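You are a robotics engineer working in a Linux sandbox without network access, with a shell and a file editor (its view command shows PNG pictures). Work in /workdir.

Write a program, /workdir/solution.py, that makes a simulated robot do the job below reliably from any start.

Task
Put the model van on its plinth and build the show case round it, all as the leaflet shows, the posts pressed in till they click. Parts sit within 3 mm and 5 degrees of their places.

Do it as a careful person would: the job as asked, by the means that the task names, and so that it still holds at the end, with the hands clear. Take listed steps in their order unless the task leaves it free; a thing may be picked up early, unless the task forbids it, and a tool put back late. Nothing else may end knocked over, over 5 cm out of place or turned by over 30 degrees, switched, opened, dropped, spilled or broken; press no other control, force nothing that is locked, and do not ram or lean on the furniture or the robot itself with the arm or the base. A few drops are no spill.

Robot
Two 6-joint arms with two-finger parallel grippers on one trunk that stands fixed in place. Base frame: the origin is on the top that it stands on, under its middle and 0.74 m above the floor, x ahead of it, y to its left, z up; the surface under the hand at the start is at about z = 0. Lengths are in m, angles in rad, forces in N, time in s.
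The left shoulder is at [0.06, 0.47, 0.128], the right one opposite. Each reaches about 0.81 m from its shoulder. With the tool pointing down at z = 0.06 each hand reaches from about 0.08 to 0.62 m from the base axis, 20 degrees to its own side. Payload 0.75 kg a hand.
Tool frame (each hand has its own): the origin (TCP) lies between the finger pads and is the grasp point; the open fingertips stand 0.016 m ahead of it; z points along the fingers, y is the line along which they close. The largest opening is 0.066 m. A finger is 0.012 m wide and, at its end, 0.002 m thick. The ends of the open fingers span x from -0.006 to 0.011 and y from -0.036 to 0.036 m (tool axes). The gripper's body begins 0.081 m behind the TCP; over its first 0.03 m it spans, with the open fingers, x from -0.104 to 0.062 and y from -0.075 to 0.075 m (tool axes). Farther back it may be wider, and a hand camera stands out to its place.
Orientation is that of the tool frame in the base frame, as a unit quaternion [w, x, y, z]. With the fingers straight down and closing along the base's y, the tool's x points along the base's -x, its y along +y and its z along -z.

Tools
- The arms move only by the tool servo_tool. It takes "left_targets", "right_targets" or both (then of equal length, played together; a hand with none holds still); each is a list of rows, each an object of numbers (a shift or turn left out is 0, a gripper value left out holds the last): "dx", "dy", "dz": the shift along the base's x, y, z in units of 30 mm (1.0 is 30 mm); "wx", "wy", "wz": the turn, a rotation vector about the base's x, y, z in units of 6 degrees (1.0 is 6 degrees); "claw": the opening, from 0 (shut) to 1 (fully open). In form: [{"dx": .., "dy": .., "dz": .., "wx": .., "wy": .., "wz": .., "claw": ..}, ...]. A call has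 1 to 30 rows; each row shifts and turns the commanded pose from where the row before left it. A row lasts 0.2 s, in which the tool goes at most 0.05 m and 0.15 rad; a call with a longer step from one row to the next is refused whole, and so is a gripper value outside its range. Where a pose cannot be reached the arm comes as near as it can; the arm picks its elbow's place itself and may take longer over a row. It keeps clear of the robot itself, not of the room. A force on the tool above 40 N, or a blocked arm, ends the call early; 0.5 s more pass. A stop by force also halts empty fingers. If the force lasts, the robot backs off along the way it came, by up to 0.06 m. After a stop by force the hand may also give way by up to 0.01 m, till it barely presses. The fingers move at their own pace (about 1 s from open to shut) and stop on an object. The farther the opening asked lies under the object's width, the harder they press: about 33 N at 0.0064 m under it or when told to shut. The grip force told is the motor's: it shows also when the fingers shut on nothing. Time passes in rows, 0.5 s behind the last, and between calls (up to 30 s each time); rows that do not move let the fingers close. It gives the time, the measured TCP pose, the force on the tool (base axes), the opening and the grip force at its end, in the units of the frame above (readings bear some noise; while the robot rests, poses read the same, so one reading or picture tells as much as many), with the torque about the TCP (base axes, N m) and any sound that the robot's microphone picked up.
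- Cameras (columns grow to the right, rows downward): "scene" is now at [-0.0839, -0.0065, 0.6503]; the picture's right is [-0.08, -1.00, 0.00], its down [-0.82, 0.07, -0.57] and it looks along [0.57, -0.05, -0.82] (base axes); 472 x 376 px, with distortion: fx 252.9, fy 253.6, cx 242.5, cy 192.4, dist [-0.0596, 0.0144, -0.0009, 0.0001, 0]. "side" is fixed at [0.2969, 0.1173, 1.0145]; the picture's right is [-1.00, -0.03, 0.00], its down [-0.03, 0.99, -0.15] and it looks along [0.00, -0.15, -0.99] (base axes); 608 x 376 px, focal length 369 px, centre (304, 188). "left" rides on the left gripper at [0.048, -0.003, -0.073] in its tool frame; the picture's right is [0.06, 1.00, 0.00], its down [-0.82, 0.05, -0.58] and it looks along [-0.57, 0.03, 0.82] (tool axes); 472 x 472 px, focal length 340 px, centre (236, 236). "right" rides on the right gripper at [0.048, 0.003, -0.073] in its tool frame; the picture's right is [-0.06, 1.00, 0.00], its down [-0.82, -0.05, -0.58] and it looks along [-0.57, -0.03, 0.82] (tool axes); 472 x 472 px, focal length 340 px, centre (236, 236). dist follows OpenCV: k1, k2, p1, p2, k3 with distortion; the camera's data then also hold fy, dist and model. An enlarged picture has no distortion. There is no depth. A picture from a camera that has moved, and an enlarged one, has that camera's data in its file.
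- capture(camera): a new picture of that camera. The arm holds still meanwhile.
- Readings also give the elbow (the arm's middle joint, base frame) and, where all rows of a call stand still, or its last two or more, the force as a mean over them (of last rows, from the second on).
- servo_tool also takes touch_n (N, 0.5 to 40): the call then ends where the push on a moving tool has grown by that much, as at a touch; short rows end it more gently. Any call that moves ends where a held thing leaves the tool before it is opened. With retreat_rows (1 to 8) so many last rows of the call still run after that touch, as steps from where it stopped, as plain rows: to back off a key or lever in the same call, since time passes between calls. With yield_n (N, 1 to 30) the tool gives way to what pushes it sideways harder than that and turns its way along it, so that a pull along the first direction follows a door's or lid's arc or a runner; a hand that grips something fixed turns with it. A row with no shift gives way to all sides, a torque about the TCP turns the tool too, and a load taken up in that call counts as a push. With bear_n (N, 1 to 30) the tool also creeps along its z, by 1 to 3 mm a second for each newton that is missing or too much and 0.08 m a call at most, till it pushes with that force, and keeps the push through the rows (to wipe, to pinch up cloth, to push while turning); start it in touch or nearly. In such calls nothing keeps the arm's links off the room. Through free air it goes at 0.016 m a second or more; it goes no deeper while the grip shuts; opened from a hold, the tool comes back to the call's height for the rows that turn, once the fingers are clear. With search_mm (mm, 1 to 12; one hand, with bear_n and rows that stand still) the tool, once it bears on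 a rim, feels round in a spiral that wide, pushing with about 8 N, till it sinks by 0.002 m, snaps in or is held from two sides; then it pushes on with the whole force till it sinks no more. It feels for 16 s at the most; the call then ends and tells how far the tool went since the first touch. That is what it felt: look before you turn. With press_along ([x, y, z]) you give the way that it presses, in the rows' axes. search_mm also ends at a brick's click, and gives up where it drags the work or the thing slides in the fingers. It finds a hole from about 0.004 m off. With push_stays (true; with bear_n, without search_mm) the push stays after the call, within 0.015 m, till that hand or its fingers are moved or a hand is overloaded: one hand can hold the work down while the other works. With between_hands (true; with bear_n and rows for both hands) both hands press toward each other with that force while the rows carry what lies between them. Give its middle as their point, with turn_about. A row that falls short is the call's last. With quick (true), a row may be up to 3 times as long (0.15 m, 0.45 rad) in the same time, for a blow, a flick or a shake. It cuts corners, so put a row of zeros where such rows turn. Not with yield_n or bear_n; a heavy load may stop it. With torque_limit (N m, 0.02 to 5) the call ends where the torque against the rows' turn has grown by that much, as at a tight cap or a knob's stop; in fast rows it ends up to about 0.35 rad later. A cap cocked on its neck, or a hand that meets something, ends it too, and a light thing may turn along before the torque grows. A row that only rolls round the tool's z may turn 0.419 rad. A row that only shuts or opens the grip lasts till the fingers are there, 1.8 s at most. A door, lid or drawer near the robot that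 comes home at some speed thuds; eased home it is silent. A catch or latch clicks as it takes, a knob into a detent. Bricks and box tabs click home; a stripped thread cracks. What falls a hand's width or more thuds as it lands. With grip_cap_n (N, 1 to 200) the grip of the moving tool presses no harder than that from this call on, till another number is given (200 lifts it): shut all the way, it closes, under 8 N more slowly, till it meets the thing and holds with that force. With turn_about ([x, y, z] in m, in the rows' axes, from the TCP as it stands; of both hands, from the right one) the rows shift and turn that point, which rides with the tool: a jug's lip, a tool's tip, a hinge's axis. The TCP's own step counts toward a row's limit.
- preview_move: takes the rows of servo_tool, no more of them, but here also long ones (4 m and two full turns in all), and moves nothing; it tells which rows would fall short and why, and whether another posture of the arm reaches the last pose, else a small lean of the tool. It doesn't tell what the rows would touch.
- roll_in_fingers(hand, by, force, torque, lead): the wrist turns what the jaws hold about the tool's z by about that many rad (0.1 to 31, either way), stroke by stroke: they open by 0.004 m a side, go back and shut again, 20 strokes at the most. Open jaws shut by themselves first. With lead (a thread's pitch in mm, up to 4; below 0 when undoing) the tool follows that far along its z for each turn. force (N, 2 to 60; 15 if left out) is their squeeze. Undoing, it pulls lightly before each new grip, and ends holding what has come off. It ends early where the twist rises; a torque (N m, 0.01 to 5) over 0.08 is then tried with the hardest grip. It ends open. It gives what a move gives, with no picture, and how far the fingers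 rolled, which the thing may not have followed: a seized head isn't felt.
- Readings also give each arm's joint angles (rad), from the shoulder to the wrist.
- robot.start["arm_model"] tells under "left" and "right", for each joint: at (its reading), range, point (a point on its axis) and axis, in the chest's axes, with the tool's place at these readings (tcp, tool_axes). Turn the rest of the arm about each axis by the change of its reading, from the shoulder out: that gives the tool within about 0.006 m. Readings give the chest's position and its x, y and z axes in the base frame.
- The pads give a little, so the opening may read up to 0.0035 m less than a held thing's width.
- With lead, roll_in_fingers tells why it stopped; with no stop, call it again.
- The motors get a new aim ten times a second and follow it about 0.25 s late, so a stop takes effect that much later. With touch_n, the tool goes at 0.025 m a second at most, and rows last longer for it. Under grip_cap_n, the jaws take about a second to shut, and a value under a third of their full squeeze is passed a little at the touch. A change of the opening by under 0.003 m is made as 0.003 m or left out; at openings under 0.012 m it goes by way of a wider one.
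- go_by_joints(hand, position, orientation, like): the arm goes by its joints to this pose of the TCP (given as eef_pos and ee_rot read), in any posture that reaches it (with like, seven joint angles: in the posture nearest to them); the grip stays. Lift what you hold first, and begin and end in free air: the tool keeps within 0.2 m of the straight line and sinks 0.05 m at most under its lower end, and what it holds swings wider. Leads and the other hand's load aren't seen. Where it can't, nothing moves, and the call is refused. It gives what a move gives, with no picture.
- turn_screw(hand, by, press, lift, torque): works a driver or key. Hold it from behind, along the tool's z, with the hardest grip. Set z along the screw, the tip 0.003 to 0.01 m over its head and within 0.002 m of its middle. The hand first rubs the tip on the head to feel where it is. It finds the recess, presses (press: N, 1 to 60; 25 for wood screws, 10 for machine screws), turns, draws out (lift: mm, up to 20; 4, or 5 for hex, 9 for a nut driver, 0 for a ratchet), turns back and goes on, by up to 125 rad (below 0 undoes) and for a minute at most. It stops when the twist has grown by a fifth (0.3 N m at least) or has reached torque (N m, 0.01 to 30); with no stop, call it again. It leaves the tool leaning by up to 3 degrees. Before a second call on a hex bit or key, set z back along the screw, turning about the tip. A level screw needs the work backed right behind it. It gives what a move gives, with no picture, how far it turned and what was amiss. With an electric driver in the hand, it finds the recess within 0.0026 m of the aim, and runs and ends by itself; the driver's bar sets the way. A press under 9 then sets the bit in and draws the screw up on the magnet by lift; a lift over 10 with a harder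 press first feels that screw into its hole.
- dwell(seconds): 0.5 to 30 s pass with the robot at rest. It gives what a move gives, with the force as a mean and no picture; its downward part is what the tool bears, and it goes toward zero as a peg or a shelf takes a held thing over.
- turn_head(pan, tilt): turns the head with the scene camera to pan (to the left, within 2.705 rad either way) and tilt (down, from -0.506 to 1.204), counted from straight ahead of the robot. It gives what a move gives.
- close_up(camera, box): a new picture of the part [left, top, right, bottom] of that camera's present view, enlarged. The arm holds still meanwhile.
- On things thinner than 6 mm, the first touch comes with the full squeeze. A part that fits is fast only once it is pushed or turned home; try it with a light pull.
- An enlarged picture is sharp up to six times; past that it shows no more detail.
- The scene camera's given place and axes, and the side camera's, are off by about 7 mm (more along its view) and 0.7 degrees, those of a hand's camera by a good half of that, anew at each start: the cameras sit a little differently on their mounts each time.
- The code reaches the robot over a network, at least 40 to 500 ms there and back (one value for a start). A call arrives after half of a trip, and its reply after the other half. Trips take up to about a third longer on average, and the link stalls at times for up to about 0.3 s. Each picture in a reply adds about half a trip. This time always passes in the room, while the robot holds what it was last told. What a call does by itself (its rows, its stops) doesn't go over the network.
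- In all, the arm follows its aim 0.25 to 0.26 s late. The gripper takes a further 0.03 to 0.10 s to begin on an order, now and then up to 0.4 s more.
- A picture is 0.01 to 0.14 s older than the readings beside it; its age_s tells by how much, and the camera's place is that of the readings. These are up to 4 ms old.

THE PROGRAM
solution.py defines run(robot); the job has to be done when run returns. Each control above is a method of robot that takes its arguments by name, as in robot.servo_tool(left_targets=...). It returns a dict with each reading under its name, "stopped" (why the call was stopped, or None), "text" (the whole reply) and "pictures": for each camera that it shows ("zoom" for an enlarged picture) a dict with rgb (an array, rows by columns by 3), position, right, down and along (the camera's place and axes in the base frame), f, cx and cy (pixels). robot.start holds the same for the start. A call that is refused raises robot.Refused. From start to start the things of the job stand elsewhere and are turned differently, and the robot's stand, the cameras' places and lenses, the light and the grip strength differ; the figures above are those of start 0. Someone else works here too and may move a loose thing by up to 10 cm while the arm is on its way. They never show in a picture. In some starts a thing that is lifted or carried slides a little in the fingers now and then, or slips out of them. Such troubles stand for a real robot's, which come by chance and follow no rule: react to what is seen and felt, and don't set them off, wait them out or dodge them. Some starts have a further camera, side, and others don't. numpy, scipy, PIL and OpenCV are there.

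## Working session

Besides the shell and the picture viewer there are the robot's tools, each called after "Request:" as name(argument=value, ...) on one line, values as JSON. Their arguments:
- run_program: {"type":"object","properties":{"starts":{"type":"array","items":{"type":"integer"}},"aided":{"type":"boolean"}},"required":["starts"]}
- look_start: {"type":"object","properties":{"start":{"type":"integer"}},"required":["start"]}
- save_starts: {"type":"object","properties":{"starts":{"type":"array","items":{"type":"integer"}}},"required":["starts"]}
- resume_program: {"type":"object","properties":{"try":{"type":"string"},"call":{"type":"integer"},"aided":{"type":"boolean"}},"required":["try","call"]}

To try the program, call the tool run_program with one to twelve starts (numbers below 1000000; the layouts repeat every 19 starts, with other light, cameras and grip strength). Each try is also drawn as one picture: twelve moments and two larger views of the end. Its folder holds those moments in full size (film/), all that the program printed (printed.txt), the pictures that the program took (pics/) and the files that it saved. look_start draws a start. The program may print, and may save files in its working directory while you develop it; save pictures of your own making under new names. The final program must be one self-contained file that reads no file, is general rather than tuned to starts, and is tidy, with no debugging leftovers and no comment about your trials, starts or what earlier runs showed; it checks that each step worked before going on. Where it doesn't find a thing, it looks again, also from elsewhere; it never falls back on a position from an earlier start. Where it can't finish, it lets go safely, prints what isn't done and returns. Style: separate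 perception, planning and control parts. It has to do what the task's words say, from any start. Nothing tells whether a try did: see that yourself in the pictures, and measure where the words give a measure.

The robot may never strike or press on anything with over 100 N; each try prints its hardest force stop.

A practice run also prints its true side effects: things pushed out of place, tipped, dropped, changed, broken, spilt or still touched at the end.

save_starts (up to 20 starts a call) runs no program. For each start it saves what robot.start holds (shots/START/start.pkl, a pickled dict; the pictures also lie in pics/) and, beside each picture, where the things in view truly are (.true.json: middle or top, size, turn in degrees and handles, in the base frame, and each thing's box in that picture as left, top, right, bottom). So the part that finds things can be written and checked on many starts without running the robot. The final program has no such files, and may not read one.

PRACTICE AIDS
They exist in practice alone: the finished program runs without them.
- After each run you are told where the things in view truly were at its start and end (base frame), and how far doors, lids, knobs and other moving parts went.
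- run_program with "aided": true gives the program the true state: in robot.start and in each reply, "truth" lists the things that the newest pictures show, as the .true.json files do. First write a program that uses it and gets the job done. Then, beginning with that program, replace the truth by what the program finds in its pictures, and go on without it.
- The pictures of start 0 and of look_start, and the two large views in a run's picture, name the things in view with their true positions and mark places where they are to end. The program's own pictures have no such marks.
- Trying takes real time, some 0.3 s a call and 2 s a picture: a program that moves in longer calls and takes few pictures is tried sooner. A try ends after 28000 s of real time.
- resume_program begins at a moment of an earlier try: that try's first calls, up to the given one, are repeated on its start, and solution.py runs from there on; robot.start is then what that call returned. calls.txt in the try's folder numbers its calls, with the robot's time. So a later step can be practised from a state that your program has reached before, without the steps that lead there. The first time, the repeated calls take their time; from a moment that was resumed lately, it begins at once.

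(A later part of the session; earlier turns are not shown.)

```bash
cd /workdir && ls runs/019_start6 | head -100 | tr '\n' ' '; cat runs/019_start6/printed.txt | head -30; wc runs/019_start6/o.txt; grep -vE '^  c' runs/019_start6/o.txt | cut -c1-220 | head -90
```

```text
L001_post.jpg L002_post.jpg L003_post.jpg L004_post.jpg L005_post.jpg L006_post.jpg L007_post.jpg L008_post.jpg L009_post.jpg L010_post.jpg L011_post.jpg L012_post.jpg L013_post.jpg L014_post.jpg L015_post.jpg L016_post.jpg L017_post.jpg L018_post.jpg L019_post.jpg L020_post.jpg L021_post.jpg L022_post.jpg L023_post.jpg L024_post.jpg L025_post.jpg L026_post.jpg L027_post.jpg L028_post.jpg L029_post.jpg L030_post.jpg L031_post.jpg L032_post.jpg L033_post.jpg L034_post.jpg L035_longpane.jpg L036_longpane.jpg L037_longpane.jpg L038_longpane.jpg L039_longpane.jpg L040_longpane.jpg L041_shortpane.jpg L042_shortpane.jpg L043_shortpane.jpg L044_shortpane.jpg L045_shortpane.jpg L046_shortpane.jpg L047_shortpane.jpg L048_shortpane.jpg L049_shortpane.jpg L050_shortpane.jpg L051_shortpane.jpg L052_shortpane.jpg L053_shortpane.jpg L054_shortpane.jpg L055_shortpane.jpg L056_shortpane.jpg L057_shortpane.jpg L058_shortpane.jpg L059_longpane.jpg L060_longpane.jpg L061_longpane.jpg L062_longpane.jpg L063_longpane.jpg L064_longpane.jpg L065_longpane.jpg L066_longpane.jpg L067_longpane.jpg L068_longpane.jpg L069_longpane.jpg L070_longpane.jpg L071_lid.jpg L072_lid.jpg L073_lid.jpg L074_hand.jpg L075_find.jpg L076_lid.jpg L077_lid.jpg L078_lid.jpg L079_lid.jpg L080_lid.jpg L081_lid.jpg calls.txt film film.png o.txt pics printed.txt rec.pkl solution.py state_138.pkl state_167.pkl state_183.pkl state_213.pkl state_231.pkl state_259.pkl state_296.pkl state_332.pkl state_366.pkl state_403.pkl state_419.pkl lid: the lid is lost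 from sight
  625 13876 66580 runs/019_start6/o.txt
PICK post left cost 2.3 from [90 211 9] toolz [0 -0.62 -0.79]
 c122 r n19 cmd[-54.3 -309.8 129.8 -10.3 1.5 -0.9] did[-52.7 -302.8 137 -8.2 0 0.8] F[2 0 -7] op66.0 
 c123 l n12 cmd[101.6 -141.6 -117.8 -2.7 0.4 -0.7] did[97.3 -136.3 -125.2 -1.8 1.1 0.2] F[-9 5 0] op32.1 
#1 look t=146 True [.93/194 1.00/62 .95/256] l[2.9 -0.7 1.6 -0.2 0.1 -0.1] part[0 0.1 0.2 -0.1 0 0]
 c125 l n5 cmd[0.5 -35.9 -19.3 -0.4 -0.5 -0.2] did[1.7 -34.7 -18.8 0.1 -0.1 -0.5] F[-9 7 0] op32.1 
#2 look t=149 True [.93/141 1.00/69 .95/211] l[0.1 -0.5 -0.1 0 0 0.1] part[0 0.2 0.6 -0.3 0.1 0]
 c127 l n1 cmd[-1.1 0.3 -8 -0.5 -0.2 0.2] did[2.2 -1.6 -3.3 -1 -1.1 0.5] F[3 0 4] op32.1 
 c128 l n1 cmd[-2.7 1.6 -8 0.3 0.7 -0.2] did[-2.4 0.7 -7 0.2 0.7 0] F[-1 1 4] op32.1 
 c129 l n1 cmd[-0.8 1.1 -8 0.1 0.2 -0.2] did[-2 1.5 -7.8 0.3 0.1 -0.3] F[2 1 5] op32.1 
 c130 l n1 cmd[0.8 -0.2 -5.8 -0.1 0 0] did[0.8 -0.7 -6.1 0 -0.1 -0.1] F[1 0 5] op32.1 
 c131 l n1 cmd[0.2 0.4 -3.7 -0.1 0.1 0.1] did[0.3 -0.3 -3.3 -0.1 -0.1 -0.1] F[2 -2 6] op32.1 
 c132 l n1 cmd[0 0.6 -2.6 0 0.2 0.2] did[-0.7 0 -3.3 -0.1 0.5 0.2] F[0 -1 5] op32.1 
 c133 l n1 cmd[0.6 0.6 -2 0.1 -0.2 0] did[0.5 1.3 -1.5 0 0 0] F[0 -1 5] op32.1 
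 c134 l n1 cmd[0.2 -0.4 -2 0.1 -0.2 0] did[1 0 -1.9 0 -0.1 0.1] F[2 0 5] op32.1 
 c135 l n1 cmd[-0.7 -0.4 -2 0.1 -0.1 -0.1] did[0.2 0 -2.3 0 0 0] F[2 -1 5] op32.1 
 c136 l n2 cmd[0 0 0 0 0 0] did[0 -0.1 -0.3 -0.1 -0.1 -0.1] F[2 0 5] op12.9 
 c137 l n3 cmd[0.7 0.1 28 0 0 0.2] did[-1.9 1.7 9.6 1.4 1.2 0.3] F[2 -1 -8] op12.9 
 c138 l n2 cmd[2.1 -1.7 18.3 -1.4 -1.2 -0.2] did[-0.6 -2.2 18.4 -1.2 -1 -0.5] F[1 -2 -8] op12.9 
== saved picked at call 138
 c139 l n23 cmd[-133.4 -294.2 12.5 -1.6 -0.8 0.7] did[-126.2 -291.5 19 -0.1 -1.7 1] F[3 -4 5] op12.9 off[8.7 -0.9 39.8 -0.3 -1.5 0.6]
#3 look t=168 True [.91/329 .96/355 .89/286 .89/286 .92/275 .93/165 .95/168 .93/1139] l[0.8 -1.2 1.2 -0.3 -0.1 0] pl[0.1 0.2 0.1] part[0.1 0.6 0.1 -0.3 0 0.5] off[10.2 -2.4 40.8 -0.7 -2.1 0.4]
 c143 l n2 cmd[-6.3 1.5 -8.1 0.6 1.7 -0.3] did[-5.5 2 -8.9 0.6 1.5 -0.5] F[-4 10 -1] op12.9 off[3 0.2 31.9 -0.1 -0.6 -0.1]
 c144 l n1 cmd[-1.9 -0.2 -5 0.1 0.5 0.1] did[-4.1 -0.7 -4.9 0.1 0.2 -0.1] F[3 -5 5] op12.9 off[-1.4 -0.4 27 0.1 -0.4 -0.2]
 c145 l n1 cmd[1.4 0.4 -3.4 0 0.3 0.2] did[-1.1 -0.8 -3.5 -0.2 0.7 0] F[-5 10 1] op12.9 off[-3.3 -1.4 23.5 -0.1 0.3 -0.2]
 c146 l n1 cmd[2.3 1 -2.1 0.1 -0.2 0.2] did[2.2 1.2 -3.2 0.1 0 0.3] F[3 -6 4] op12.9 off[-1 -0.1 20.3 0 0.3 0.1]
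 c147 l n1 cmd[0.5 0 -2 0 -0.2 -0.1] did[0.7 0.3 -0.9 0 -0.2 0] F[2 -5 4] op12.9 off[-0.1 0.2 19.4 -0.1 0.1 0.1]
 c148 l n1 cmd[0 -0.2 -2 0.1 -0.1 0] did[0.9 0.5 -0.8 -0.1 -0.1 -0.1] F[2 -5 5] op12.9 off[0.9 0.6 18.6 -0.2 0 -0.1]
 c149 l n1 cmd[-0.8 -0.6 -2 0.1 0 0] did[0.1 -0.3 -1.1 0.1 -0.1 0] F[1 -4 4] op12.9 off[1.1 0.4 17.5 -0.1 -0.1 0]
 c150 l n1 cmd[-0.9 -0.4 -2 0.1 0.1 0] did[0.5 0.8 -2.8 -0.1 0 0.2] F[1 -4 4] op12.9 off[1.6 1.1 14.7 -0.1 -0.1 0.2]
#4 look t=179 True [.94/255 .94/424 .85/179 .85/179 .87/165 .99/137 .92/991] l[-0.2 -0.7 -0.4 -0.1 0 0.1] pl[0.1 0.4 0.1] part[-1.2 -0.1 1 0 -1.7 0] off[1.2 -1.4 14.2 -1.9 -0.1 0.2]
 c154 l n1 cmd[-0.7 -0.6 -2 1.5 0 -0.1] did[-1.6 0.5 -4.2 1.7 -0.2 -0.1] F[-9 19 -1] op12.9 off[-0.1 1 10.1 -0.2 -0.3 0.2]
 c155 l n1 cmd[0.3 -1 -2 0.2 0.2 -0.1] did[0.2 -1 -2.5 0.5 0.3 -0.2] F[-9 20 -3] op12.9 off[-0.2 0.5 7.6 0.3 0 0]
 c156 l n1 cmd[0 -0.1 -2 -0.1 0 0] did[0.1 0.2 -2 0.2 0.2 -0.1] F[-7 18 -1] op12.9 off[-0.2 0.9 5.7 0.5 0.2 -0.1]
 c157 l n1 cmd[0 -0.2 -2 -0.2 -0.1 0] did[0.5 -0.8 -0.6 -0.3 -0.1 0] F[2 -2 6] op12.9 off[0.4 -0.2 5 0.2 0.1 -0.1]
 c158 l n1 cmd[-0.3 0.2 -2 -0.1 0 0] did[0.3 -0.2 -1.4 -0.1 0 0.2] F[2 -4 5] op12.9 off[0.8 -0.4 3.6 0.1 0.1 0.1]
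#5 look t=186 True [.84/230 .95/431 .84/158 .84/158 .86/147 .99/110 .91/923] l[-0.3 -0.1 0 0 -0.1 -0.1] pl[0.1 0.3 0.1] part[0.1 -0.3 -0.1 0.3 0 -0.3] off[0.2 -0.5 3.7 0.1 0.4 0.1]
 c162 l n2 cmd[0 0 0 0 0 0] did[-0.9 -0.4 -1.4 -0.3 0.3 0.2] F[3 -6 5] op31.8 off[0.2 -0.5 3.7 0.1 0.4 0.1]
 c163 l n5 cmd[0.7 0.1 40 0 0 0.3] did[-1.6 0.9 22.5 1.4 0.8 -0.5] F[-2 3 -6] op31.8 off[0.2 -0.5 3.7 0.1 0.4 0.1]
 c164 l n2 cmd[1.7 -0.9 17.6 -1.4 -0.8 0.5] did[3.5 -1.9 13 -1 -0.8 0.7] F[1 1 -6] op31.8 off[0.2 -0.5 3.7 0.1 0.4 0.1]
#6 look t=193 True [.96/300 .96/453 .89/291 .89/291 .92/276 .99/143 .95/1184] l[0 -0.5 0.9 0 -0.2 -0.1] pl[0.1 0.3 0.1] part[-0.1 0 -1.1 -0.2 -0.2 -0.1] off[0.2 -0.5 2.6 0 0.1 0]
END front right post True [0.2 -0.5 2.6 0 0.1 0]
== saved done at call 167
PICK post left cost 0.2 from [90 311 9] toolz [0 -0.21 -0.98]
 c168 l n22 cmd[130 395.8 21 21.2 16 87.2] did[124.7 392 39.5 19.7 15.9 87.5] F[12 -9 1] op31.8 
#7 look t=201 True [1.00/255 .88/34 .91/33 .86/36 .99/289] l[-0.1 -0.4 -1.4 0.1 0.2 0] part[0 -0.3 0.1 -0.2 -0.1 -0.1]
 c170 l n6 cmd[10.6 2.9 -49.7 -2.1 1.5 0.4] did[8.7 4.4 -37.2 -2.6 0.5 0.8] F[2 -1 4] op31.8 
 c171 l n2 cmd[2.3 -1.1 -12.2 0.5 0.9 -0.2] did[1.3 -0.2 -13.8 0.5 1.1 0] F[-2 0 4] op31.8 
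#8 look t=205 True [1.00/273 .96/77 .99/350] l[0.2 -0.6 -0.7 0.1 0 0] part[-0.1 0.1 0.3 0.1 -0.1 0]
 c173 l n1 cmd[0.5 -0.4 -8 0 -0.3 -0.2] did[2.1 -0.9 -6.2 -0.1 -0.1 -0.1] F[0 -1 4] op31.8 
 c174 l n1 cmd[-1.2 0.3 -8 0.1 -0.1 -0.1] did[0.3 1.6 -8.7 0.1 -0.5 0.2] F[2 -1 5] op31.8 
 c175 l n1 cmd[-1.4 -0.9 -5.8 0 0.2 -0.2] did[-1.8 0.3 -4.9 -0.1 -0.1 -0.2] F[1 0 6] op31.8 
 c176 l n1 cmd[0.1 -1.1 -4.2 0.1 0.3 0] did[-1.2 -1 -6.1 0.2 0.8 0] F[-4 3 1] op31.8 
 c177 l n1 cmd[1 -0.3 -2.1 -0.1 -0.3 -0.1] did[1.4 -1.5 -1.6 -0.3 -0.2 -0.3] F[1 -1 5] op31.8 
 c178 l n1 cmd[-0.1 0.9 -2 0.1 -0.1 0.1] did[0.5 0.6 -1.6 0.2 -0.1 0] F[0 0 4] op31.8 
 c179 l n1 cmd[-0.5 0.5 -2 -0.1 0 0.1] did[0.3 -0.4 -1.7 -0.1 0 -0.1] F[0 -2 5] op31.8 
 c180 l n1 cmd[-0.7 0.8 -2 0 0 0.2] did[-2 1.3 -3.6 0.1 0.2 0.3] F[4 -3 5] op31.8 
 c181 l n2 cmd[0 0 0 0 0 0] did[-0.1 0.6 -1.5 0 -0.2 0] F[4 -3 5] op13.2 
 c182 l n3 cmd[0.3 0.5 28 0.1 -0.1 0.2] did[-2.5 1.5 15 0.9 1.2 0.3] F[1 -2 -8] op13.2 
 c183 l n2 cmd[2.5 -1.4 13.1 -0.9 -1.2 -0.3] did[1.5 -0.8 13.9 -0.7 -0.9 -0.6] F[1 -1 -8] op13.2 
== saved picked at call 183
 c184 l n26 cmd[-47.1 -233.5 5 5.3 -2.5 -88.4] did[-39.2 -234.1 19.4 -3 0.1 -89.4] F[2 -2 4] op13.2 off[4.1 -2.6 40.7 -1.7 1.7 0.1]
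#9 look t=223 True [.87/363 .78/353 .94/512 .93/512 .93/498 .99/137 .89/1457] l[0.4 0.9 0.7 -0.1 0 -0.1] pl[0.1 0.3 0.2] part[-2.3 -0.4 0.5 0.4 -2.2 -0.3] off[4.2 -4.3 41.4 -4 2.1 0.2]
 c188 l n2 cmd[-5.1 -0.2 -7.6 3.1 -1.8 -0.1] did[-5.9 -0.7 -8.7 3 -1.6 -0.3] F[-4 5 0] op13.2 off[0 -1.9 32.6 -1 0.5 -0.1]
 c189 l n1 cmd[-0.5 0.6 -5.1 0.8 -0.4 0.1] did[0.9 1.5 -5.5 0.8 -0.2 0] F[-1 3 3] op13.2 off[1.1 0.5 27.1 -0.2 0.4 -0.2]
 c190 l n1 cmd[-1.2 -0.5 -3.3 0.1 -0.3 0.1] did[-2.2 0.7 -6.5 0.6 0.1 0.5] F[5 -6 4] op13.2 off[-1.3 1.8 20.6 0.4 0.5 0.4]
 c191 l n1 cmd[0.5 -1.1 -1.9 -0.3 -0.4 -0.3] did[0.6 -0.3 -3.1 0 -0.7 -0.2] F[6 -8 3] op13.2 off[0 1.5 17.5 0.4 -0.2 0.1]
 c192 l n1 cmd[0.1 -0.8 -2 -0.3 0.1 -0.1] did[-0.9 -1.2 -1.9 -0.2 0.1 -0.3] F[5 -8 4] op13.2 off[-0.9 0 15.6 0.2 -0.1 -0.2]
#10 look t=231 True [.84/305 .86/463 .93/551 .93/551 .93/536 1.00/134 .90/1451] l[0 -0.7 -0.4 -0.1 0 -0.1] pl[0.1 0.2 0.2] part[0.3 0 0.4 0 0.7 0.2] off[-0.9 -0.5 14.7 0.8 -0.2 -0.4]
 c196 l n1 cmd[0.9 1 -2.3 -0.6 0.2 0.3] did[-0.4 0.6 -3.1 -0.7 0.3 0.3] F[10 -14 7] op13.2 off[-1.7 -0.6 11.6 0 0.1 -0.1]
 c197 l n1 cmd[1.2 0.5 -2 0 -0.1 0.1] did[0.2 -0.3 0 -0.2 -0.1 0] F[9 -12 8] op13.2 off[-1.4 -1.2 11.6 -0.2 0 -0.1]
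 c198 l n1 cmd[1.1 0.7 -2 0.2 0 0.1] did[2 0.8 -1.4 0 0 0.3] F[4 -6 5] op13.2 off[0.6 -0.4 10.2 -0.2 0.1 0.2]
 c199 l n1 cmd[-0.6 0.1 -2 0.2 -0.1 -0.2] did[-0.5 0.5 -1.6 0.2 -0.3 -0.3] F[5 -8 4] op13.2 off[0.4 0.4 8.5 0 -0.2 -0.1]
 c200 l n1 cmd[-0.2 -0.3 -2 0 0.2 0] did[0.3 -0.1 -1.2 0 -0.2 0] F[5 -6 4] op13.2 off[0.9 0.4 7.3 0.1 -0.4 0]
 c201 l n1 cmd[-0.3 -0.1 -2 0 0.2 0] did[0.2 0.1 -0.1 -0.3 0.3 0] F[-2 2 2] op13.2 off[0.8 0.1 7.2 -0.3 -0.1 -0.1]
 c202 l n1 cmd[-0.4 -0.2 -2 0.1 0 0] did[-0.3 0.1 -0.2 0.2 0 0] F[2 -2 4] op13.2 off[0.5 0.3 7 -0.1 0 -0.1]
 c203 l n1 cmd[-0.2 -0.2 -2 0.1 0 0] did[-0.1 -0.3 -2.3 0.1 0.1 0] F[-1 2 4] op13.2 off[0.3 0.1 4.7 0 0 -0.1]
 c204 l n1 cmd[-0.2 -0.1 -2 0 0 0] did[0.1 -0.2 -1.6 -0.1 -0.1 0] F[3 -3 7] op13.2 off[0.5 -0.1 3.1 -0.1 -0.1 0]
#11 look t=242 True [.90/266 .92/485 .93/549 .92/549 .92/534 .99/109 .92/1400] l[-0.1 -0.5 -0.7 -0.1 -0.1 0] pl[0.1 0.2 0.2] part[0.4 0.3 -0.1 -0.1 0.5 0.4] off[0.8 -0.3 2.4 0.2 -0.3 -0.4]
 c208 l n2 cmd[0 0 0 0 0 0] did[0.2 0.1 -0.2 0.1 -0.1 0.5] F[1 -2 4] op32.1 off[0.8 -0.3 2.4 0.2 -0.3 -0.4]
 c209 l n5 cmd[0.4 0.2 40 0 0 0.3] did[-1.4 0.7 26.5 1 0.7 -0.4] F[-6 8 -5] op32.1 off[0.8 -0.3 2.4 0.2 -0.3 -0.4]
 c210 l n2 cmd[1.4 -0.7 13.6 -1 -0.7 0.4] did[1.3 -1.3 8.8 -0.2 0 0.3] F[7 -10 -2] op32.1 off[0.8 -0.3 2.4 0.2 -0.3 -0.4]
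#12 look t=250 True [.85/541 .93/482 .92/550 .92/550 .92/535 .98/153 .90/1723] l[0.1 -0.1 -0.3 -0.1 0 -0.1] pl[0.1 0.2 0.2] part[-0.1 0.1 0 0 0.2 0.1] off[0.6 -0.2 2.4 0.2 -0.1 -0.3]
END back left post True [0.6 -0.2 2.4 0.2 -0.1 -0.3]
== saved done at call 213
PICK post left cost 0.0 from [90 261 9] toolz [0 0 -1]
 c214 l n18 cmd[49.7 185 25.9 6.6 6.7 89.1] did[49.7 177.9 33.6 9.7 5.5 88.8] F[15 -12 2] op32.1 
#13 look t=257 True [1.00/277 1.00/17 1.00/294] l[-0.4 0 -1.3 0.1 0.1 0] part[0 0.1 0 0.1 0.1 0]
 c216 l n5 cmd[-2.4 4.6 -40.2 -2.6 0.4 0.3] did[-3.9 7.7 -38.7 -2.3 -0.2 1.2] F[14 -11 1] op32.1 
 c217 l n1 cmd[1.7 -3.1 0 -0.3 0.4 -0.6] did[0.2 -1.6 3.2 -0.6 0.2 -0.6] F[-8 6 -5] op32.1 
 c218 l n1 cmd[1.5 -1.6 0 0.2 0.2 0] did[1.3 -1.2 2.8 -0.1 -0.2 0.1] F[-8 7 -4] op32.1 
```

View /workdir/start0/pics/000_scene.png

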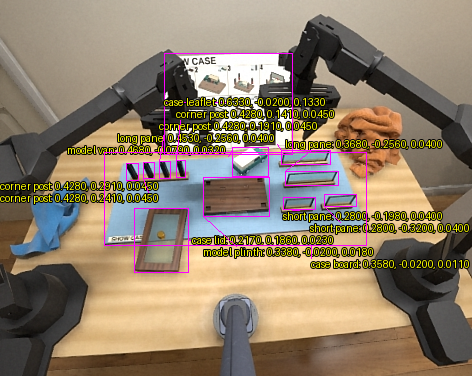

